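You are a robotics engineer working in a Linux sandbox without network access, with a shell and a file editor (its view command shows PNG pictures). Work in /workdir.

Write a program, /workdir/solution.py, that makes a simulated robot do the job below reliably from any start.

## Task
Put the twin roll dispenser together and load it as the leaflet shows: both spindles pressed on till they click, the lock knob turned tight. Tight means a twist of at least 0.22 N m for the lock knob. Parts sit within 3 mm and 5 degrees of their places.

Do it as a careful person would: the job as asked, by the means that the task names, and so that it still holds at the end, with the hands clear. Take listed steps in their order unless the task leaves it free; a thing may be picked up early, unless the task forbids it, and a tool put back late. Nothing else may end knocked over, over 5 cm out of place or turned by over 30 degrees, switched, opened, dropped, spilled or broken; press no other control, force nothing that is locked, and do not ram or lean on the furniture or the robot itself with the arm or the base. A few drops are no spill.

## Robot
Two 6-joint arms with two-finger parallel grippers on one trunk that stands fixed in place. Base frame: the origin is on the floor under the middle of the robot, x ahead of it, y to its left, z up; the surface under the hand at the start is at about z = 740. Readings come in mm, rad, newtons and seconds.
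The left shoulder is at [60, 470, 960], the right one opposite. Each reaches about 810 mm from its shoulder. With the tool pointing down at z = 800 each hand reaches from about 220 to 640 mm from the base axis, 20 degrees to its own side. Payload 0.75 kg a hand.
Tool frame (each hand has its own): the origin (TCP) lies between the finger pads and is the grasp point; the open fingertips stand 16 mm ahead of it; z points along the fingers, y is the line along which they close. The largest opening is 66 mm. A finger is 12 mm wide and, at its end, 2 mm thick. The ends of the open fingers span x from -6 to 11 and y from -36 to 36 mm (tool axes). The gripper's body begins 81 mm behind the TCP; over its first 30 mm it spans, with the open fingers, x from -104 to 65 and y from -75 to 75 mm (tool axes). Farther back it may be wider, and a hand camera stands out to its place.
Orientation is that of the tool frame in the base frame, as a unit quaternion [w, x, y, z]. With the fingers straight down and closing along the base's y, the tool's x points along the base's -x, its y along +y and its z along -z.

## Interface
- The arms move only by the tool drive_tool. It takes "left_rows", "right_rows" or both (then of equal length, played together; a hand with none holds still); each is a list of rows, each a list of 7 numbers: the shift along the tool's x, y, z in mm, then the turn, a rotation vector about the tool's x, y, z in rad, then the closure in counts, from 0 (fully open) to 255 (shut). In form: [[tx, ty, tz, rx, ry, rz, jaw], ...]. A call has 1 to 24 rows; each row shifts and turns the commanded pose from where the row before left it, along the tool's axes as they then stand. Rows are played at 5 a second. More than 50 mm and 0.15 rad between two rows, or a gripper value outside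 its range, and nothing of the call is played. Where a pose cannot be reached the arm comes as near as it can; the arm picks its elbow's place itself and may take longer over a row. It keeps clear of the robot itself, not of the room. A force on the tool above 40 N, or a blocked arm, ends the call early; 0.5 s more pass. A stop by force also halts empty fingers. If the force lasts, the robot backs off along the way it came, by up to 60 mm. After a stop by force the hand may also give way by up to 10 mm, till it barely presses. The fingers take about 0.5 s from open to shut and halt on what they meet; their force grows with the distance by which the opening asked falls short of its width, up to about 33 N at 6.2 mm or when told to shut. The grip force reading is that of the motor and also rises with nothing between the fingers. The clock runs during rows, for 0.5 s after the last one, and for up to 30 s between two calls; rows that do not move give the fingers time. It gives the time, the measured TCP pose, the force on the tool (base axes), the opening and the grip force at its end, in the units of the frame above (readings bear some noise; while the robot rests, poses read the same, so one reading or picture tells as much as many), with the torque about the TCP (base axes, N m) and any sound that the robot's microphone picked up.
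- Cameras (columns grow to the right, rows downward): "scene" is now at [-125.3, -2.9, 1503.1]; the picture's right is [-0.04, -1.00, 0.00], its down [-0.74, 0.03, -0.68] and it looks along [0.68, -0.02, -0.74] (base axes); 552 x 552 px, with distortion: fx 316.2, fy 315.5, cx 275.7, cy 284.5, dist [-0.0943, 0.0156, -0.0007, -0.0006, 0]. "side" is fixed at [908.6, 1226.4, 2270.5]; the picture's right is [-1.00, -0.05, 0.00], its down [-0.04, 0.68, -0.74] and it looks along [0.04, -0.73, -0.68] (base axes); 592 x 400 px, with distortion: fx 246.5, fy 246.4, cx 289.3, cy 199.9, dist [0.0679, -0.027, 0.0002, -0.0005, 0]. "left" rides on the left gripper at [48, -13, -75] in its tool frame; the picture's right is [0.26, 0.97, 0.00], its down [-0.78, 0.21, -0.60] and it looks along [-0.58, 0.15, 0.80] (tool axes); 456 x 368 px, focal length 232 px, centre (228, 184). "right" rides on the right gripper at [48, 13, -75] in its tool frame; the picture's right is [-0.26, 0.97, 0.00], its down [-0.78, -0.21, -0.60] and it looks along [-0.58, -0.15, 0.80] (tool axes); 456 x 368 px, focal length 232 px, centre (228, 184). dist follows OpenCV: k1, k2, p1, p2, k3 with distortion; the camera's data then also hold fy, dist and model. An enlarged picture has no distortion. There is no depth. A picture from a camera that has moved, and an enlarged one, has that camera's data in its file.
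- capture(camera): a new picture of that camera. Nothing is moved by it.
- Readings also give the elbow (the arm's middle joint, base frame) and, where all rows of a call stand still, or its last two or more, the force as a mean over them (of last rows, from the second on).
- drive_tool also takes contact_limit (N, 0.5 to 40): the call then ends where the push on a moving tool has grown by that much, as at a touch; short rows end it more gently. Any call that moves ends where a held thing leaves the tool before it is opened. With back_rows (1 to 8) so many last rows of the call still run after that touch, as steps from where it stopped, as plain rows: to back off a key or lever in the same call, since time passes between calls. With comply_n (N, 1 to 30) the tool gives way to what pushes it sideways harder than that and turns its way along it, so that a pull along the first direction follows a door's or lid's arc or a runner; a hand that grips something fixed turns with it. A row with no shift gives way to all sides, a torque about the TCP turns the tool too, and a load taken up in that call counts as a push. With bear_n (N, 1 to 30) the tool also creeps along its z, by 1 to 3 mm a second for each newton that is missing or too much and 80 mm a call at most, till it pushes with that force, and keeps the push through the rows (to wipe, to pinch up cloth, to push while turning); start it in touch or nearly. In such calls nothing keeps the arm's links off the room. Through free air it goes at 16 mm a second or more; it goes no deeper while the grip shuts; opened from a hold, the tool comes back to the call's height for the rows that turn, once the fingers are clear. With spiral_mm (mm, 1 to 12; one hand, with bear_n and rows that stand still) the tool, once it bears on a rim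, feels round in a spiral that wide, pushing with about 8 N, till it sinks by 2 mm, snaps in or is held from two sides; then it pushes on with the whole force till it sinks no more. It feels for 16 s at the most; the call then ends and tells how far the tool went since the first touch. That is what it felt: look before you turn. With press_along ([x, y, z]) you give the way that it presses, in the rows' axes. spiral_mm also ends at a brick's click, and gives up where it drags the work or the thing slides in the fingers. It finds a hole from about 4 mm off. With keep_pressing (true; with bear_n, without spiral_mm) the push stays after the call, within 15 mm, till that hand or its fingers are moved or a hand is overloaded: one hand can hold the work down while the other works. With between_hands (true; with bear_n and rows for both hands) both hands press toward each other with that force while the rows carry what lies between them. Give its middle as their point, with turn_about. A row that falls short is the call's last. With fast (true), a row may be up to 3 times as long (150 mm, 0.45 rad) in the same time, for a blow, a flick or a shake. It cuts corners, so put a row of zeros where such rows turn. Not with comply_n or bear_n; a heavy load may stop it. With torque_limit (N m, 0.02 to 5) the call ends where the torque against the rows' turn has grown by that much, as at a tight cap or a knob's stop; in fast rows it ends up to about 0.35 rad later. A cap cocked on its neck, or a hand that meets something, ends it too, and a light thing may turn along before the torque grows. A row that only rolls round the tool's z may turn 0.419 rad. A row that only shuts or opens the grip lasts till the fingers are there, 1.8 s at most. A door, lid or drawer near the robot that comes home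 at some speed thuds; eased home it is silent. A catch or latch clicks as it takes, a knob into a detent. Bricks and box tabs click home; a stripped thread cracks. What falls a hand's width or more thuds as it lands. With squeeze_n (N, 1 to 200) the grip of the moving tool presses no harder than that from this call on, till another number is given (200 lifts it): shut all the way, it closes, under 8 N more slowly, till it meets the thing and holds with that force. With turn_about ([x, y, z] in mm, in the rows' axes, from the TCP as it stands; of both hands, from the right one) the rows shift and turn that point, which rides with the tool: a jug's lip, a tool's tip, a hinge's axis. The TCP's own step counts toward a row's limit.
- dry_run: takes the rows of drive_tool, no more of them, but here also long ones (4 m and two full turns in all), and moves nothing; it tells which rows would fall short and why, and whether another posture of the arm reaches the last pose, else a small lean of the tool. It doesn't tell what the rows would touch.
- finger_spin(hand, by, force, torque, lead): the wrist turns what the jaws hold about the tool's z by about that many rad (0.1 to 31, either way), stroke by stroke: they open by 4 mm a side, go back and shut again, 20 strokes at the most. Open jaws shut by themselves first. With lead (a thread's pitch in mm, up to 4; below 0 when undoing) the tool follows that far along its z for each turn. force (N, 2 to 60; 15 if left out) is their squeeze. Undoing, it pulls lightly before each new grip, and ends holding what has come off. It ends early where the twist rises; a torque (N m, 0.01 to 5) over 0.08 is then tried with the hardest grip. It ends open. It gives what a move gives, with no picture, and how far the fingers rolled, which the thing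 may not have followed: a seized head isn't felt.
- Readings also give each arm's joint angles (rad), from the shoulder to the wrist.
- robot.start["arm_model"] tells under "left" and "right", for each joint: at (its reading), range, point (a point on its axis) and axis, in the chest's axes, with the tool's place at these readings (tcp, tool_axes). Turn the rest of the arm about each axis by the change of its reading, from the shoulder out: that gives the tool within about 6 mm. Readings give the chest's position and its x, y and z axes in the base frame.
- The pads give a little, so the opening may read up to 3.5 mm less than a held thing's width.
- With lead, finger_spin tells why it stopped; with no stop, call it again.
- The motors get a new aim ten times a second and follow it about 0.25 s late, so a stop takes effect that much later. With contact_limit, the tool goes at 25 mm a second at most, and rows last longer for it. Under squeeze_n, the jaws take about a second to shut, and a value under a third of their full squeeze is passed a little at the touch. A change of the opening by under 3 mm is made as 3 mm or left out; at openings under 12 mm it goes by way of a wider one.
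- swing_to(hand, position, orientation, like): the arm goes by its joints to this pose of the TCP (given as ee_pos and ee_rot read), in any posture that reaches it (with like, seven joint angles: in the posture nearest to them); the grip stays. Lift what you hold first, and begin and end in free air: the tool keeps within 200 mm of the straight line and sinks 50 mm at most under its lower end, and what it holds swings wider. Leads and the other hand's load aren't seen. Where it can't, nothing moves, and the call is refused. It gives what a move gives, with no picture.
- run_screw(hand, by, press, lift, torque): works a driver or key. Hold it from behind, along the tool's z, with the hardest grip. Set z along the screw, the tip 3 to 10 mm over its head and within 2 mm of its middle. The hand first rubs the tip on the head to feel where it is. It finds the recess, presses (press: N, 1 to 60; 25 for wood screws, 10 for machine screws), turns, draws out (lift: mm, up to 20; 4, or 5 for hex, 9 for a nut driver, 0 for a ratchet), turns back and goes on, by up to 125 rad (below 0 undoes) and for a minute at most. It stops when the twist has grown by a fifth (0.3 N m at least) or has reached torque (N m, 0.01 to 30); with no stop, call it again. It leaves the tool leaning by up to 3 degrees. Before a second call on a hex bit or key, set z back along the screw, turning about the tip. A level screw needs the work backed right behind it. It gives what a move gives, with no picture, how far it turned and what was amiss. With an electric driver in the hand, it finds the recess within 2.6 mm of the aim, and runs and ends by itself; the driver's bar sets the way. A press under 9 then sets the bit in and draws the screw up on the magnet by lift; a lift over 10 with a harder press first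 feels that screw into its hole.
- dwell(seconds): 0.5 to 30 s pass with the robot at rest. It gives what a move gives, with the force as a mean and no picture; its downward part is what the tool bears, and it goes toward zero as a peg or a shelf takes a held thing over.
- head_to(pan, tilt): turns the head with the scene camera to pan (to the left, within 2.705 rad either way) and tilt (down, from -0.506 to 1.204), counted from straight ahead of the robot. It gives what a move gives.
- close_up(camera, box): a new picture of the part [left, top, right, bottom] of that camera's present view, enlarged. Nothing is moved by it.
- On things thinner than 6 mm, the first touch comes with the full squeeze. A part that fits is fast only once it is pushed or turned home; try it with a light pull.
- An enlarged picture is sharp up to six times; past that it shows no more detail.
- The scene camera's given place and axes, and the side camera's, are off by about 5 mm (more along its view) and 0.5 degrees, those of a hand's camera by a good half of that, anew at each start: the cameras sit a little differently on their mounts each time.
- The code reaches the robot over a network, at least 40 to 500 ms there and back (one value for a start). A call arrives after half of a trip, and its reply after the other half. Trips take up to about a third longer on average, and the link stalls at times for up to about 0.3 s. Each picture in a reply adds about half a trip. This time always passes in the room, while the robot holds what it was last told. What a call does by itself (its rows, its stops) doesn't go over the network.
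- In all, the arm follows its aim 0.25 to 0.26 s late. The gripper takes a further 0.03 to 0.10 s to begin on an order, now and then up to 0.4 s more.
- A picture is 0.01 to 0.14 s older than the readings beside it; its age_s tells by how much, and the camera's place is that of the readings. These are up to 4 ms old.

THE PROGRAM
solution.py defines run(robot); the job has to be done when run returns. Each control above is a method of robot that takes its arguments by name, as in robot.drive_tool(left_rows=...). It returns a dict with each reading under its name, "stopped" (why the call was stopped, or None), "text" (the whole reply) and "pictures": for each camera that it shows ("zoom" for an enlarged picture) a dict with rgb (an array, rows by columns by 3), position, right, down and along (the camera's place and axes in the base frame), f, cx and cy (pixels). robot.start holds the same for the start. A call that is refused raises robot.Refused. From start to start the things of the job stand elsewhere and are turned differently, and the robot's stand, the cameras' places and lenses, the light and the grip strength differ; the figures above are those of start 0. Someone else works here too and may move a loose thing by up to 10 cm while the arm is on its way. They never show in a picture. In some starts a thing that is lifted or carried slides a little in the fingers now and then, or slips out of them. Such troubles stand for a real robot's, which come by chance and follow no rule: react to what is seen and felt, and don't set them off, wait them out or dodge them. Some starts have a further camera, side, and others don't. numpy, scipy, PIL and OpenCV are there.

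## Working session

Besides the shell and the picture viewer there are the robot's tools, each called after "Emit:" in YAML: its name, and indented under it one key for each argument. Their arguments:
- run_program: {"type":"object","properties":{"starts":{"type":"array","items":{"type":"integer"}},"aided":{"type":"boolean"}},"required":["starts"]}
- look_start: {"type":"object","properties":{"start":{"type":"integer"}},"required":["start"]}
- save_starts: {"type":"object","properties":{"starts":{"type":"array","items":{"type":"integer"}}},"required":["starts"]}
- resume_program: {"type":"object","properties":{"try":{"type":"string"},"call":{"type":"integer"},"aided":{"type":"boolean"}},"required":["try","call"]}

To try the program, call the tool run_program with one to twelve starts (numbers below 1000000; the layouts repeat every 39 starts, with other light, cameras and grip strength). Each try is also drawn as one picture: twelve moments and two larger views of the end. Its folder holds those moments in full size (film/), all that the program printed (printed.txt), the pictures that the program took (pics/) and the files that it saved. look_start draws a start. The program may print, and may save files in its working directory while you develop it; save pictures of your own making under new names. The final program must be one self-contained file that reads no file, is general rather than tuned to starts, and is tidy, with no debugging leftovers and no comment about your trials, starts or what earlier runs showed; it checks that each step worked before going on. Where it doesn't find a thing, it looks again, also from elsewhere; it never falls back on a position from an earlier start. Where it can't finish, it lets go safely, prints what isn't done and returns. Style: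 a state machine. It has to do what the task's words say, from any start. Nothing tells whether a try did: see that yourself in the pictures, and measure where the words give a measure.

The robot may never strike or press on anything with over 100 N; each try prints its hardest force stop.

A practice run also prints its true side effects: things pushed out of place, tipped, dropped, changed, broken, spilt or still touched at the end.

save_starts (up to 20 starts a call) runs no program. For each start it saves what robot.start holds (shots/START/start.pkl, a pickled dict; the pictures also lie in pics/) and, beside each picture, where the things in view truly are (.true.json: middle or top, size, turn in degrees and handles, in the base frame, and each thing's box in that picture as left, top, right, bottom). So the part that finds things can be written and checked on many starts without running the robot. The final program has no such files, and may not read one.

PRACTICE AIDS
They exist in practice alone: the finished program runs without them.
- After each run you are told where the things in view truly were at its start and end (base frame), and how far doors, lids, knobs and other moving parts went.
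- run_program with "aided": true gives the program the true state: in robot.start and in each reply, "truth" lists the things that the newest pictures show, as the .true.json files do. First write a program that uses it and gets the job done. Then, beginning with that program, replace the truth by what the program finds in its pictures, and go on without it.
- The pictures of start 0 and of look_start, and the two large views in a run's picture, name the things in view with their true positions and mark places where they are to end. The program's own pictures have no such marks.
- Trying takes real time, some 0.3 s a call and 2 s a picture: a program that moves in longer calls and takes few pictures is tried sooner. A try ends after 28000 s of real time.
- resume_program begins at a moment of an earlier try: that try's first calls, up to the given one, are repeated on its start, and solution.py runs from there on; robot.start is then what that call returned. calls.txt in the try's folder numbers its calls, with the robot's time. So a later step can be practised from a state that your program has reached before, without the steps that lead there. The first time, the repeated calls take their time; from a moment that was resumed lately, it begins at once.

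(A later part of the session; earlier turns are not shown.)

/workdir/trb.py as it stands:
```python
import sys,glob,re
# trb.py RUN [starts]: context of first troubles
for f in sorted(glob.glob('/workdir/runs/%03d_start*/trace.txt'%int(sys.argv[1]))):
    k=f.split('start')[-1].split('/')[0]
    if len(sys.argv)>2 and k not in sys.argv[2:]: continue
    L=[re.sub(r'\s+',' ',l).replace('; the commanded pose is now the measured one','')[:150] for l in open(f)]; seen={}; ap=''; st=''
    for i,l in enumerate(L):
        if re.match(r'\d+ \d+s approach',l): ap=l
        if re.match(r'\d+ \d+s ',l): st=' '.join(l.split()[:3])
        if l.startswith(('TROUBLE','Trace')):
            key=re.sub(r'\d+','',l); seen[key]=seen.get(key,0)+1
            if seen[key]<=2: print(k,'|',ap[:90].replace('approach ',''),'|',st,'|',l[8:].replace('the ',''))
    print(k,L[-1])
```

```bash
cd /workdir && python3 trb.py 55 | cut -c1-230; grep -h sightings runs/055*/trace.txt | tr '\n' ' '
```

```text
1 end 666 calls 1481s sim 1342s real seated 9 
10 end 639 calls 1170s sim 1050s real seated 9 
11 | 80 137s back plate left spot [525. 330.] cost 18.8 pitch 54->54 rise 0  | 80 137s approach | back plate is no longer where it was 
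11 | 94 175s back plate left spot [525. 330.] cost 19.3 pitch 54->54 rise 0  | 94 175s approach | back plate is no longer where it was 
11 | 580 1276s back plate right spot [ 615. -375.] cost 6.0 pitch 25->25 rise 0  | 588 1305s transport | right hand was stopped: stopped in row 16 (right hand): force on tool passed its limit at 40 N (readings are from after st
11 | 580 1276s back plate right spot [ 615. -375.] cost 6.0 pitch 25->25 rise 0  | 589 1309s survey | right hand was stopped: stopped in row 9 (right hand): force on tool passed its limit at 40 N (readings are from after sto
11 | 580 1276s back plate right spot [ 615. -375.] cost 6.0 pitch 25->25 rise 0  | 591 1318s survey | right hand was stopped: stopped in row 11 (right hand): force on tool passed its limit at 40 N (readings are from after st
11 | 580 1276s back plate right spot [ 615. -375.] cost 6.0 pitch 25->25 rise 0  | 592 1321s survey | right hand was stopped: stopped in row 5 (right hand): force on tool passed its limit at 40 N (readings are from after sto
11 | 580 1276s back plate right spot [ 615. -375.] cost 6.0 pitch 25->25 rise 0  | 609 1364s choose | there is no way to fit cover 
11 | 580 1276s back plate right spot [ 615. -375.] cost 6.0 pitch 25->25 rise 0  | 613 1364s choose | there is no way to fit cover 
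11 end 617 calls 1364s sim 1190s real seated 7 
13 | 58 72s back plate left spot [390. 510.] cost 16.2 pitch 54->54 rise 0  | 58 72s approach | back plate is no longer where it was 
13 | 72 111s back plate left spot [390. 510.] cost 16.7 pitch 54->54 rise 0  | 72 111s approach | back plate is no longer where it was 
13 | 169 324s spindle left seat cost 1.4 pitch 37->54 rise 0  | 169 324s approach | spindle is no longer where it was 
13 end 688 calls 1303s sim 1131s real seated 9 
14 | 107 191s back plate right spot [390. 150.] cost 17.1 pitch 40->40 rise 0  | 115 214s transport | right hand was stopped: stopped in row 7 (right hand): held thing left tool 
14 | 125 231s back plate right spot [450. 135.] cost 17.8 pitch 54->54 rise 0  | 125 231s approach | back plate is no longer where it was 
14 end 706 calls 1390s sim 1199s real seated 9 
15 | 131 262s spindle left seat cost 1.1 pitch 45->44 rise 0  | 131 262s approach | spindle is no longer where it was 
15 end 699 calls 1451s sim 1232s real seated 9 
16 | 80 123s brake ring right spot [360. -90.] cost 3.8 pitch 20->20 rise 0  | 80 123s approach | brake ring is no longer where it was 
16 | 230 467s brake ring left spot [540. 345.] cost 3.4 pitch 0->0 rise 0  | 268 563s choose | there is no way to fit spindle 
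16 | 230 467s brake ring left spot [540. 345.] cost 3.4 pitch 0->0 rise 0  | 285 610s choose | there is no way to fit spindle 
16 end 574 calls 1401s sim 1177s real seated 1 
18 | 130 247s spindle left seat cost 1.0 pitch 45->45 rise 0  | 130 247s approach | spindle is no longer where it was 
18 | 418 778s shutter right seat cost 0.7 pitch 0->0 rise 0  | 441 822s slot_in | shutter does not find its slot 
18 end 669 calls 1232s sim 1082s real seated 9 
19 | 110 198s back plate right spot [435. 120.] cost 16.5 pitch 54->54 rise 0  | 110 198s approach | back plate is no longer where it was 
19 | 122 224s back plate right spot [435. 120.] cost 16.8 pitch 54->54 rise 0  | 122 224s approach | back plate is no longer where it was 
19 end 689 calls 1317s sim 1164s real seated 9 
3 | 58 88s back plate left spot [600. 555.] cost 19.9 pitch 54->54 rise 0  | 58 88s approach | back plate is no longer where it was 
3 | 73 137s back plate left spot [510. 585.] cost 20.4 pitch 54->54 rise 0  | 73 137s approach | back plate is no longer where it was 
3 end 398 calls 1073s sim 800s real seated 0 
4 | 58 69s back plate left spot [495. 420.] cost 18.7 pitch 54->54 rise 0  | 58 69s approach | back plate is no longer where it was 
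4 | 72 107s back plate left spot [495. 420.] cost 19.0 pitch 54->54 rise 0  | 72 107s approach | back plate is no longer where it was 
4 end 689 calls 1273s sim 1101s real seated 9 
9 | 58 82s back plate left spot [450. 465.] cost 18.6 pitch 54->54 rise 0  | 58 82s approach | back plate is no longer where it was 
9 | 72 122s back plate left spot [450. 465.] cost 18.8 pitch 54->54 rise 0  | 72 122s approach | back plate is no longer where it was 
9 end 334 calls 821s sim 631s real seated 0 
    sightings [8, 10]     sightings [10, 10]     sightings [10, 9]     sightings [10, 10]     sightings [10, 10]     sightings [10, 10]     sightings [9, 10]     sightings [10, 10]     sightings [9, 10]     sightings [10, 10]     sightings [10, 10]     sightings [10, 9] 
```

```bash
cd /workdir && for s in 13 15 18 16; do grep -B3 "spindle is no\|ring is no" runs/055_start$s/trace.txt | cut -c1-140; done; python3 brief.py 55 16 | cut -c1-200; python3 brief.py 55 11 | tail -9 | cut -c1-200; grep -E "^(58[6-9]|59[0-9]|60[0-9]) " runs/055_start11/calls.log | cut -c1-130
```

```text
169 324s choose
169 324s approach spindle left seat cost 1.4 pitch 37->54 rise 0
   fit spindle ['l'] 0.10 [0.14 0.18 0.  ] [-0.  -0.   1.5]
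TROUBLE the spindle is no longer where it was
131 262s choose
131 262s approach spindle left seat cost 1.1 pitch 45->44 rise 0
   fit spindle ['l'] 0.40 [-4.59  1.08  0.  ] [ 0.    0.   -7.36]
TROUBLE the spindle is no longer where it was
130 247s choose
130 247s approach spindle left seat cost 1.0 pitch 45->45 rise 0
   fit spindle ['l'] 0.47 [-0.07  1.25  0.  ] [-0.   -0.    0.19]
TROUBLE the spindle is no longer where it was
80 123s choose
80 123s approach brake ring right spot [360. -90.] cost 3.8 pitch 20->20 rise 0
   fit brake ring ['r'] 0.08 [0.41 1.99 0.  ] [ 0.  0. -0.]
TROUBLE the brake ring is no longer where it was
== 055_start16

58  roll L [390. 375.] 3.0 0->0:
80  ring R [360. -90.] 3.8 20->20: <<TROUBLE the brake ring is no longer where it was>>
94  spindle L [439. 570.03] 4.5 21->21: ! 112  heard: thud, thud search
132  plate R [480. 90.] 21.1 40->40:
157  spindle L [510. 472.] 6.0 15->15:
181  spindle L 2.3 21->75: (0.81 1mm 2°) (0.82 0mm 0°).. search
230  ring L [540. 345.] 3.4 0->0: search <<TROUBLE there is no way to fit the spindle>> search <<TROUBLE there is no way to fit the spindle>> search <<TROUBLE there is no way to fit the spindle>> sear
282  roll L [480. 600.] 3.0 0->0:
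308  plate L [405. 60.] 9.9 5->5:
334  spindle L 1.7 56->35: (0.76 1mm 1°) (0.76 0mm 0°)..
370  ring L 0.4 0->0 rise 9: (0.73 1mm 1°) (0.82 0mm 0°).. chk 0.94 z-0.3 t0.1 chk 0.94 z-9.1 t0.1 chk 0.93 z-17.9 t0.2 chk 0.30 z-15.5 t0.1 chk 0.04 z-6.3 t0.0 chk 0.05 z-5.0 t0.0 chk 0.02 z-3.6 t0.0
416  ring L 1.1 9->9 rise 25: (0.75 0mm 1°) (0.85 0mm 1°).. chk 0.94 z0.5 t0.1 chk 0.93 z-8.3 t0.1 chk 0.93 z-17.0 t0.2 chk 0.39 z-16.8 t0.1 chk 0.05 z-5.9 t0.0 chk 0.05 z-3.5 t0.0 chk 0.03 z-2.5 t0.0
464  roll L 1.0 0->0 rise 26: (0.50 11mm 1°) (0.34 9mm 7°) (0.38 12mm 9°) (0.31 11mm 13°) (0.23 7mm 8°) (0.51 3mm 1°) (0.38 4mm 9°) (0.51 10mm 12°) (0.27 6mm 12°) (0.19 5mm 5°) (0.50 0mm 1°) (0.32 7mm
503  roll L 1.1 0->0 rise 26: (0.50 7mm 2°) (0.50 5mm 10°) (0.45 10mm 10°) (0.38 9mm 18°) (0.24 8mm 3°) (0.50 8mm 1°) (0.50 6mm 10°) (0.29 9mm 4°) (0.24 2mm 6°) (0.20 7mm 8°) (0.49 1mm 0°) (0.50 9mm 1
541  shutter R 2.0 10->10: (0.89 1mm 0°) (0.83 0mm 0°).......... chk 0.67 z-7.6 t0.6 chk 0.61 z-0.9 t0.5 chk 0.60 z-5.3 t0.4
580  plate R [ 615. -375.] 6.0 25->25: ! 589 stopped in row 16 (right hand): the force on the to <<TROUBLE the right hand was stopped: stopped in row 16 (right hand): th>> ! 590  stops so far: 1, the 
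586 1301.5 drive_tool right {} p[414.6, 73.9, 903.8] F[0.4, 0.3, 2.3] w35.8 g0.2  
587 1303.5 drive_tool right {} p[412.5, 73.4, 885.4] F[-2.3, -2.4, 1.4] w35.8 g0.1  
588 1304.8 drive_tool right {'squeeze_n': 200.0} p[412.8, 73.8, 885.3] F[3.4, 1.8, 6.7] w6.4 g32.9  
589 1308.9 drive_tool right {} p[427.4, 49.9, 884.9] F[4.3, 3.9, 2.9] w6.4 g33.0 stopped in row 16 (right hand): the force on the 
590 1315.2 drive_tool right {} p[426.4, 49.4, 982.2] F[14.4, 18.0, -4.3] w4.2 g33.2  ['stops so far: 1, the hardest at 40 N']
591 1317.6 drive_tool right {} p[420.5, 42.8, 980.2] F[3.6, 4.9, -3.4] w4.2 g33.0 stopped in row 9 (right hand): the force on the 
592 1321.1 drive_tool right {} p[419.4, 39.6, 973.3] F[1.2, 0.6, -4.1] w4.2 g33.1 stopped in row 11 (right hand): the force on the
593 1323.3 drive_tool right {} p[416.7, 37.2, 932.2] F[-0.1, -0.7, -5.0] w4.2 g33.1 stopped in row 5 (right hand): the force on th
594 1328.8 drive_tool right {} p[408.1, 25.1, 974.6] F[-0.6, -2.4, -3.8] w4.2 g32.5 stopped in row 20 (right hand): the force on t
595 1330.8 drive_tool right {} p[406.7, 23.2, 931.6] F[3.4, 4.0, -3.5] w4.2 g33.0 stopped in row 5 (right hand): the force on the 
596 1335.8 drive_tool right {} p[398.3, 11.5, 963.5] F[-5.2, -6.3, -4.8] w4.2 g33.2 stopped in row 19 (right hand): the force on t
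597 1338.9 drive_tool right {} p[395.3, 8.8, 936.4] F[1.2, 0.9, -3.2] w3.4 g32.9 stopped in row 9 (right hand): the force on the t
598 1341.0 drive_tool right {} p[391.9, 4.2, 898.9] F[-3.5, -3.7, -1.9] w0.0 g26.1 stopped in row 5 (right hand): the force on the
599 1342.6 drive_tool right {} p[394.4, 7.7, 915.9] F[-5.8, -7.0, -1.8] w0.0 g25.6  ['stops so far: 9, the hardest at 40 N']
600 1343.9 drive_tool right {} p[394.3, 7.5, 915.7] F[4.1, 5.0, 1.3] w36.1 g0.1  ['stops so far: 9, the hardest at 40 N']
601 1349.6 drive_tool right {} p[444.8, -52.2, 961.0] F[5.0, 3.7, -1.6] w36.1 g0.0  ['stops so far: 9, the hardest at 40 N']
602 1355.1 drive_tool right {} p[526.5, -256.1, 1027.9] F[11.2, 4.6, 3.6] w36.1 g0.2  ['stops so far: 9, the hardest at 40 N']
603 1360.6 drive_tool right {} p[252.7, -637.5, 1083.9] F[3.2, -2.5, 3.5] w36.1 g0.0  ['stops so far: 9, the hardest at 40 N']
604 1363.3 drive_tool right {} p[228.0, -641.8, 1079.7] F[3.0, -3.4, 2.3] w36.1 g0.2  ['stops so far: 9, the hardest at 40 N']
605 1364.3 swing_to right {} p[231.2, -639.0, 1079.6] F[1.3, -1.8, 0.6] w36.1 g0.1  ['stops so far: 9, the hardest at 40 N']
```

```bash
cd /workdir; ls; wc -l src/*; cat src/70_job.py
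```

```text
an1.py
an10.py
an11.py
an12.py
an13.py
an14.py
an15.py
an16.py
an17.py
an18.py
an19.py
an2.py
an20.py
an21.py
an22.py
an23.py
an3.py
an4.py
an5.py
an6.py
an7.py
an8.py
an9.py
brief.py
build.py
dev.py
e.py
e2.py
ed.py
evalhand.py
exp_base.py
hook.py
lay.py
pics
plotplan.py
resume.txt
rs
runs
sh.py
shots
simplan.py
snap.py
solution.py
sp.sh
src
start0
t1.py
tmp
tools.py
trb.py
viz.py
   161 src/10_base.py
   153 src/20_view.py
    68 src/25_calib.py
   241 src/30_hand.py
   180 src/40_shapes.py
   249 src/45_vision.py
   207 src/50_bench.py
   464 src/60_plan.py
   524 src/70_job.py
  2247 total


# ------------------------------------------------------------------ the job

# Postures for the calibration, for the right arm: x, y, z, then pitch, tilt and roll in degrees.
TOUR = ((340, -470, 960, 0, 0, 0), (330, -250, 1000, -15, 0, 0), (380, -80, 950, 0, 0, -69),
        (420, -130, 960, 22, 0, 75), (520, -300, 950, 15, 0, 143), (520, -440, 960, 0, 0, -143),
        (450, -540, 1000, -10, 0, 75), (400, -350, 950, 0, 22, 29), (420, -220, 950, 0, -22, -29),
        (470, -30, 960, 35, 0, 0))
# Postures from which a hand camera looks behind things.
OUTLOOKS = ((400, -560, 1020, 0, 0, 0), (560, -520, 1000, 15, 0, 0), (560, -250, 1000, 15, 0, 0),
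            (480, -60, 1000, 25, 0, 0), (360, -220, 1020, 0, 0, 0))

# The twist reading at which the knob counts as tight: what is asked for, plus the wrist's own friction.
TIGHT = 0.22 + 0.1
LEAD = 1.25 / (2 * np.pi)
# How far above its seat the cover is when its top meets the post.
ON_POST_TIP = 25.0


def tour_posture(x, y, z, pitch, tilt, roll):
    facing = turn(Z, np.arctan2(*(np.array([x, y]) - shoulder("right")[:2])[::-1]))
    return joints_for("right", shift(x, y, z) @ facing @ turn(X, tilt * DEG) @ pointing(0, pitch * DEG, roll * DEG))


def around(points, margin):
    """Corners of a box around some points."""
    return np.array(list(itertools.product(*zip(points.min(0) - margin, points.max(0) + margin))))


def holds(hand, thing):
    """Whether the shut fingers stand as far apart as the thing is wide."""
    return max(HANDLING[thing.shape].width - 7, 1) < hand.width < HANDLING[thing.shape].width + 7


class Job:
    """The state machine. Each state is a method that does its work and returns the next state.

    calibrate -> survey -> check -> choose -> approach -> grip -> transport -> align -> insert
    (-> press or tighten) -> release -> survey, until all seats are filled. search looks for a
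    part that the survey does not show. A Trouble leads to recover, and too many to give_up.
    """

    MOST_SETBACKS = 20
    MOST_STROKES = 13

    def __init__(self, robot):
        self.rig, self.bench, self.seats = Rig(robot), Bench(), leaflet()
        self.wood_tones, self.move, self.setbacks = {}, None, 0
        self.searched, self.strokes, self.snug = False, 0, False

    def run(self, state):
        while state:
            try:
                state = state()
            except Trouble as trouble:
                state = self.after(trouble)

    def after(self, trouble):
        print(f"Setback: {trouble}.")
        self.setbacks += 1
        if self.move:
            self.move.thing.mishaps += 1
        return self.recover if self.setbacks < self.MOST_SETBACKS else self.give_up

    # -------- helpers

    @property
    def plate(self):
        return self.bench.one(PLATE)

    @property
    def empty(self):
        return [seat for seat in self.seats if not seat.part]

    def load_of(self, hand):
        return next((thing for thing in self.bench.things if thing.carrier is hand), None)

    def travel(self, hand, pose):
        """Take a hand over everything to a pose; with a load it stays as low over that pose as is free."""
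        load = self.load_of(hand)
        points = hand_points(hand.width)
        near, wide = (self.bench.relief(margin) for margin in (3, 21))
        if load:
            points = np.vstack([points, carry(inverse(hand.pose), skin(self.bench.with_riders(load), 16))])
            pose = shift(z=wide.depth(pose[None], points)[0] + 40) @ pose
        hand.follow(route(hand, hand.pose, pose, points, near, wide)[0])

    def park(self, hand):
        """Take a hand out of the scene camera's way; with a load it stays over the bench."""
        if self.load_of(hand):
            self.travel(hand, self.rig.calibration.tool(hand.side, hand.q * (0, 1, 1, 1, 1, 1)))
        elif abs(hand.q - PARKED).max() > 0.1:
            self.travel(hand, self.rig.calibration.tool(hand.side, PARKED))
            hand.swing(PARKED)

    def look(self, camera, points=None):
        view = self.rig.view(camera, points)
        return [sort_colours(view, self.wood_tones)] if view else []

    def arms(self):
        return [body for hand in self.rig.hands.values() for body in hand.bodies("scene")]

    def hiding(self, thing):
        return self.bench.hiding(thing, self.arms())

    def goal(self, height=0.0):
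        """The pose of the moved thing at some height over its goal."""
        return shift(z=height) @ (self.plate.pose if self.move.seat else UPRIGHT) @ self.move.goal

    def tool_at(self, height):
        return self.goal(height) @ inverse(self.move.thing.local)

    def height(self):
        return self.move.thing.middle[2] - carry(self.goal(), self.move.thing.shape.middle[None])[0, 2]

    def poise(self, height, tolerance=0.9):
        """Hold the thing just above its goal, as exactly as the arm can."""
        self.move.hand.settle(self.tool_at(height), tolerance, self.move.thing.local[:3, 3])

    def sink(self, floor, force=9.0, step=9.0, most=20):
        """Lower the held thing to a height over its goal, or till a force holds it up; gives the height.

        Where it stalls, the arm pushes harder, by most newtons at the most.
        """
        hand, push = self.move.hand, 0
        while (height := self.height()) > floor + 2 and push <= most:
            hand.go(self.tool_at(max(height - step, floor)), 4, push)
            self.confirm_hold()
            if self.height() > height - 1:
                if hand.force > force:
                    break
                push, step = push + 5, min(step, 5)
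        return self.height()

    def feel_way_on(self, mouth, **gently):
        """Lower the held thing past a height at which it may catch; if it does, try a little to each side."""
        move, goal = self.move, self.move.goal
        for radius, angle in [(0, 0), *itertools.product((1.7, 3.2), np.arange(0, 720, 144) * DEG)]:
            move.goal = shift(radius * np.cos(angle), radius * np.sin(angle)) @ goal
            if radius:
                self.poise(mouth + 5)
            if self.sink(mouth - 7, **gently) < mouth - 4:
                return
        raise Trouble(f"the {move.thing.shape.name} does not find its way on")

    def let_go(self):
        hand = self.move.hand
        hand.load = 0.0
        hand.go(hand.pose, push=0)
        hand.open(HANDLING[self.move.thing.shape].opening)

    def set_down(self):
        """Carry the held thing to a free spot, if there is a way, and lower it there until it rests."""
        hand, thing = self.move.hand, self.move.thing
        planner = Planner(self.rig, self.bench, thing)
        if move := first_that_works([(move, planner) for move in planner.aside([])]):
            hand.follow(planner.carrying(move, hand.pose)[0])
        self.move = Move(0, hand, thing, inverse(thing.local), shift(z=TABLE - thing.points[:, 2].min()) @ thing.pose, 0)
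        self.sink(-2)
        self.release()

    def confirm_hold(self):
        if not holds(self.move.hand, self.move.thing):
            raise Trouble(f"the {self.move.thing.shape.name} is not in the hand")

    def inspect(self, plate_too=True):
        """Look how the held thing lies in the fingers, and where the plate is."""
        hand, thing = self.move.hand, self.move.thing
        points = around(np.vstack([thing.points, self.plate.points]), 12)
        views = self.look(hand.side, points) + self.look("scene", points)
        if plate_too:
            self.inspect_plate(views)
        before, fits = thing.local, []
        for slide, swing in itertools.product((0, 10), (0, -12, 12, -24, 24)):
            thing.pose = shift(z=-slide) @ hand.pose @ turn(Y, swing * DEG) @ before
            score = judge(thing, views, self.hiding(thing), IN_HAND, frame=hand.pose) or 0
            fits.append((score - 0.18 * bool(swing) - 0.1 * bool(slide), thing.local))
            if score > 0.65:
                break
        score, thing.local = max(fits, key=lambda entry: entry[0])
        if score < 0.3:
            thing.local = before
            thing.mishaps += 1
            raise Trouble(f"the {thing.shape.name} does not show in the hand")

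    def inspect_plate(self, views):
        """Refit the plate. Under the cover its edges mislead, so there only a clear shift counts."""
        plate, before = self.plate, self.plate.pose
        score = self.bench.track(plate, views, self.arms())
        if score is not None and score < SURE:
            raise Trouble("the back plate is no longer where it was")
        if self.move.thing.shape is COVER and length(plate.points - carry(before, PLATE.points)).max() < 4:
            plate.pose = before

    # -------- states

    def calibrate(self):
        """Fit the errors of the cameras and the arms to the grain of the bench."""
        rig, calibration = self.rig, self.rig.calibration
        for hand in rig.hands.values():
            hand.swing(PARKED)
        tiles = [rig.picture("scene", around(np.array([[x, y, TABLE]]), (125, 125, 0)))
                 for x in (370, 660) for y in range(-560, 561, 280)]
        given = picture_pose(tiles[0])
        grain = BenchMap([View("scene", tile, given) for tile in tiles])
        for side, hand in rig.hands.items():
            for x, y, *rest in TOUR if not calibration.knows(side) else ():
                hand.swing(tour_posture(x, y - 25 * (self.setbacks % 3), *rest))
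                picture = rig.picture(side)
                view = View(side, picture, picture_pose(picture))
                if matches := grain.locate(view):
                    calibration.add(view, picture_pose(picture), hand.q, matches, given)
            hand.swing(PARKED)
        if not all(map(calibration.knows, SIDES)):
            raise Trouble("a hand camera does not recognise the bench")
        calibration.solve(given)
        return self.survey

    def survey(self):
        """With the arms out of the way, find where everything stands."""
        bench = self.bench
        for hand in self.rig.hands.values():
            self.park(hand)
        tiles = [self.rig.view("scene", around(np.array([[560, y, TABLE]]), (350, 190, 0)))
                 for y in (-185, 185, -555, 555)]
        view = sort_colours(BenchMap(tiles).view, self.wood_tones)
        if not bench.top.any():
            bench.outline_top(view)
        bench.update(view, self.arms())
        return self.check if self.plate else self.search

    def check(self):
        """See that the part that was put on last sits in its place; if not, it is loose again.

        The spindles and the knob are known to be fast by their click and by the twist.
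        """
        seat = self.move and self.move.seat
        if not seat or not seat.part or seat.shape in (SPINDLE, KNOB):
            return self.choose
        part = seat.part
        views = self.look("scene", around(np.vstack([part.points, self.plate.points]), 12))
        if seat.shape is not COVER:
            self.bench.track(self.plate, views, self.arms())
        seen = self.bench.find_over(part, views, self.arms(), seat.mouth + 12)
        if seen and seen.middle[2] < part.middle[2] + 5:
            return self.choose
        seat.part = None
        self.bench.things.remove(part)
        if seen:
            self.bench.things.append(seen)
        raise Trouble(f"the {seat.shape.name} does not sit in its place")

    def search(self):
        """Look for missing parts from above, with the hand cameras."""
        bench = self.bench
        self.searched = True
        for hand in [hand for hand in self.rig.hands.values() if not self.load_of(hand)]:
            for x, y, *attitude in OUTLOOKS:
                if bench.missing():
                    self.travel(hand, self.rig.calibration.tool(hand.side, tour_posture(x, y, *attitude)))
                    bench.search(self.look(hand.side)[0], hand.bodies(hand.side))
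            self.park(hand)
        for shape in (PLATE, self.empty[0].shape):
            if not bench.loose(shape):
                raise Trouble(f"the {shape.name} does not show")
        return self.choose

    def choose(self):
        """Plan the next move: a part to its seat or to a stopover, or the plate into better reach."""
        if not self.empty:
            print("The dispenser is put together and loaded.")
            return None
        if self.strokes:
            return self.revisit
        shape = self.empty[0].shape
        if not self.bench.loose(shape) or (self.bench.missing() and not self.searched):
            return self.search
        self.move = Strategy(self.rig, self.bench, self.empty).next_move()
        if not self.move:
            raise Trouble(f"there is no way to fit the {shape.name}")
        return self.transport if self.move.thing.carrier else self.approach

    def approach(self):
        """Bring the open hand over the thing and see that it is still there."""
        move, hand, thing = self.move, self.move.hand, self.move.thing
        hand.jaw = hand.counts(HANDLING[thing.shape].opening)
        self.travel(hand, shift(z=PICK_HOVER) @ thing.pose @ move.grip)
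        before = thing.middle
        score = self.bench.track(thing, self.look(hand.side, around(thing.points, 15)), hand.bodies(hand.side))
        if (score or 0) < SURE or length(thing.middle - before) > 10:
            raise Trouble(f"the {thing.shape.name} is no longer where it was")
        return self.grip

    def grip(self):
        """Lower the fingers around the thing, step by step in case they meet something, and shut them."""
        move, hand, thing = self.move, self.move.hand, self.move.thing
        way, pick = HANDLING[thing.shape], thing.pose @ move.grip
        hand.settle(shift(z=PICK_HOVER - 10) @ pick, 2.0)
        for height in (20, 4):
            hand.go(shift(z=height) @ pick, 8)
            if hand.pose[2, 3] > pick[2, 3] + height + 6:
                raise Trouble(f"the fingers met something over the {thing.shape.name}")
        hand.settle(pick, 1.2)
        hand.open(0, squeeze_n=way.squeeze)
        self.confirm_hold()
        thing.put_on(hand)
        thing.local = shift(y=inverse(move.grip)[1, 3] - thing.local[1, 3]) @ thing.local
        hand.load = sum(other.shape.mass for other in self.bench.things if thing in (other, other.carrier))
        return self.transport

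    def transport(self):
        """Carry the thing over everything until it is right above its goal."""
        move, hand = self.move, self.move.hand
        move.grip = inverse(move.thing.local)
        path, _ = Planner(self.rig, self.bench, move.thing).carrying(move, hand.pose)
        if move.seat:
            path = path[:(length(path[:, :2, 3] - path[-1, :2, 3]) < 0.3).argmax() + 1]
        hand.follow(path)
        self.confirm_hold()
        return self.align if move.seat else self.lower

    def align(self):
        """Set the thing just over its seat by what the cameras show."""
        move, hand, thing = self.move, self.move.hand, self.move.thing
        for _ in range(4):
            planned = self.tool_at(0)
            self.inspect()
            if length(carry(planned, FINGER.points) - carry(self.tool_at(0), FINGER.points)).max() > 12:
                return self.choose
            miss = length(thing.points - carry(self.goal(move.hover), thing.shape.points)).max()
            if self.height() > move.hover + 10:
                hand.go(self.tool_at(self.height()))
            self.poise(move.hover)
            if miss < 3:
                break
        return {SHUTTER: self.slot_in, COVER: self.close, KNOB: self.thread}.get(thing.shape, self.enter)

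    def enter(self):
        """Start the thing onto its peg or spindle."""
        self.feel_way_on(self.move.seat.mouth)
        return self.press if self.move.thing.shape is SPINDLE else self.lower

    def lower(self):
        """Lower the thing to where it is let go."""
        self.sink(self.move.rise + 6 if self.move.rise else -2)
        return self.release

    def close(self):
        """Lower the cover over the rolls, with its front wall well clear of the shutter, and onto the post."""
        move, hand = self.move, self.move.hand
        for height in range(130, 35, -13):
            aim = self.goal(height) @ shift(y=-5) @ inverse(move.thing.local)
            hand.go(aim, 5)
            if length(hand.pose[:3, 3] - aim[:3, 3]) > 7:
                raise Trouble("the cover met something on its way down")
        self.poise(ON_POST_TIP + 6)
        self.feel_way_on(ON_POST_TIP, step=4.5, most=5)
        return self.drop_in

    def drop_in(self):
        """Lower the cover into the plate's rim; where it lands on the rim, lift it and try it turned a little."""
        move, hand, goal = self.move, self.move.hand, self.move.goal
        for twist in (0, 0.4, -0.4, 0, 0.8, -0.8, 1.3, -1.3, 2, -2):
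            move.goal = goal @ turn(Z, twist * DEG)
            self.poise(14)
            if self.sink(-2, step=3.5, most=5) < 1.5:
                return self.release
            hand.go(self.tool_at(16), 4, push=0)
            self.inspect(plate_too=False)
        raise Trouble("the cover does not drop into the plate's rim")

    def slot_in(self):
        """Dip the shutter's corner under the fingers into the slot, slide it to the slot's end and set it upright."""
        move, hand, mouth = self.move, self.move.hand, self.move.seat.mouth
        end = np.sign(inverse(move.thing.local)[0, 3])
        corner = shift(end * SHUTTER.high[0])

        def lead(inset, across, height, tilt):
            pose = self.goal(height) @ corner @ shift(-end * inset, across) @ turn(Y, end * tilt * DEG) @ inverse(corner)
            hand.go(pose @ inverse(move.thing.local), 2, push=0)
            return (inverse(self.goal() @ corner) @ move.thing.pose @ corner)[:3, 3]

        lead(4, 0, mouth + 3, 6)
        for across in (0, 0, 1.5, -1.5, 2.5, -2.5, 3.5, -3.5):
            _, across, height = lead(4, across, mouth - 3.5, 6)
            if height < mouth - 2:
                break
        else:
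            raise Trouble("the shutter does not find its slot")
        along = lead(-4, across, mouth - 4, 6)[0]
        lead(-end * along - 1, across, mouth - 4, 0)
        goal, move.goal = move.goal, move.goal @ shift(along, across)
        self.sink(-2)
        move.goal = goal
        return self.confirm_slot

    def confirm_slot(self):
        """See that the shutter's lower edge is all the way down in the slot before it is let go."""
        self.inspect()
        edge = np.outer((-1, 1), SHUTTER.high * (1, 0, 0))
        if length(carry(self.move.thing.pose, edge) - carry(self.goal(), edge)).max() > 3.5:
            raise Trouble("the shutter does not stand in its slot")
        return self.release

    def press(self):
        """Push a spindle down until it clicks."""
        hand = self.move.hand
        for push in range(14, 85, 7):
            reply = hand.go(self.tool_at(max(0, self.height() - 4)), 4, push)
            if "snap" in reply["text"] or reply["stopped"]:
                break
        hand.go(self.tool_at(0), push=0)
        if "snap" not in reply["text"]:
            raise Trouble("the spindle did not click")
        return self.release

    def thread(self):
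        """Set the knob on the post with the wrist turned back, and see that a first stroke draws it on."""
        move, hand, knob = self.move, self.move.hand, self.move.thing
        hand.roll(-hand.ROLL_RANGE - hand.rolled, 0.41)
        move.goal = move.goal @ turn(Z, heading(knob.pose) - heading(self.goal()))
        aim = np.zeros(2)
        for _ in range(4):
            hand.settle(shift(*aim) @ self.tool_at(move.seat.mouth + 3), 0.6, knob.local[:3, 3])
            touch = self.sink(0, 5, 3)
            miss = (knob.pose - self.goal())[:2, 3]
            aim -= 0.5 * miss
            if length(miss) < 1:
                break
        stroke = np.arange(0, 2 * hand.ROLL_RANGE, 0.14)
        hand.follow(self.goal(touch - 1 - LEAD * stroke) @ turn(Z, -stroke) @ inverse(knob.local), push=4)
        if 0.5 < touch - self.height() < 3.5:
            self.strokes = 1
            self.inspect()
            if length((knob.pose - self.goal())[:2, 3]) < 1.8:
                return self.regrip
        self.strokes = 0
        hand.roll(-hand.ROLL_RANGE - 0.2 - hand.rolled, 0.41)
        hand.go(shift(z=12) @ hand.pose, 3, push=0)
        raise Trouble("the lock knob does not catch the thread")

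    def screw(self):
        """Turn the knob by one stroke, pushing so that the dispenser does not turn along."""
        hand = self.move.hand
        hand.bear_down(8)
        self.snug = bool(hand.roll(hand.ROLL_RANGE - hand.rolled, 0.24, torque_limit=0.15)["stopped"])
        return self.regrip

    def tighten(self):
        """Turn the snug knob on in small steps until the twist shows that it is tight."""
        hand, twists, held = self.move.hand, [0], 0
        hand.bear_down(12)
        while len(twists) < 16 and held < TIGHT + 0.08 and self.height() > -4:
            hand.roll(0.08, 0.1)
            twists.append(hand.twist)
            held = max(held, np.mean(twists[-2:]))
        self.snug = held > TIGHT / 2
        return self.release if held > TIGHT else self.regrip

    def regrip(self):
        """Let the knob go, turn the wrist back and take the knob again where the camera shows it."""
        hand, knob = self.move.hand, self.move.thing
        self.let_go()
        knob.put_on(self.plate)
        self.strokes += 1
        if self.strokes > self.MOST_STROKES:
            return self.give_up
        hand.roll(-KNOB.period * int((hand.ROLL_RANGE + 0.1 + hand.rolled) / KNOB.period), 0.41)
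        seen = Thing(KNOB, shift(*knob.pose[:3, 3]) @ turn(Z, heading(knob.pose)))
        views = self.look(hand.side, around(knob.points, 10))
        if (judge(seen, views, hand.bodies(hand.side), ON_POST) or 0) > SURE:
            knob.pose = seen.pose
        yaw = heading(hand.pose) + wrap(6 * (heading(knob.pose) - heading(hand.pose))) / 6
        hand.settle(shift(*knob.pose[:3, 3] + (0, 0, 24)) @ turn(Z, yaw) @ turn(X, np.pi), 1.0)
        hand.open(0)
        knob.put_on(hand)
        if not holds(hand, knob):
            self.strokes = 0
            raise Trouble("the lock knob is not on the post")
        return self.tighten if self.snug else self.screw

    def revisit(self):
        """Come back to the knob that is on the post but not yet tight."""
        self.travel(self.move.hand, self.goal(35) @ self.move.grip)
        return self.regrip

    def release(self):
        """Open the fingers and note where the thing now is."""
        move, thing = self.move, self.move.thing
        self.let_go()
        thing.put_on(self.plate if move.seat else None)
        thing.pose = self.goal()
        if move.seat:
            move.seat.part = thing
        return self.survey

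    def recover(self):
        """Let go of what is not properly held or must not be lifted, and take stock."""
        if self.move:
            hand, thing = self.move.hand, self.move.thing
            if thing.carrier is hand and self.strokes:
                thing.put_on(self.plate)
            elif thing.carrier is hand and not holds(hand, thing):
                self.bench.put_down(thing)
            if not self.load_of(hand):
                self.let_go()
        return self.survey if self.rig.calibration.values.any() else self.calibrate

    def give_up(self):
        """Put down what is held, take the hands away and tell what is left."""
        print("Not done:", ", ".join(seat.shape.name for seat in self.empty) + ".")
        with contextlib.suppress(Trouble):
            self.recover()
            if self.move and self.load_of(self.move.hand):
                self.set_down()
            for hand in self.rig.hands.values():
                self.park(hand)
        return None


def run(robot):
    job = Job(robot)
    job.run(job.calibrate)
```

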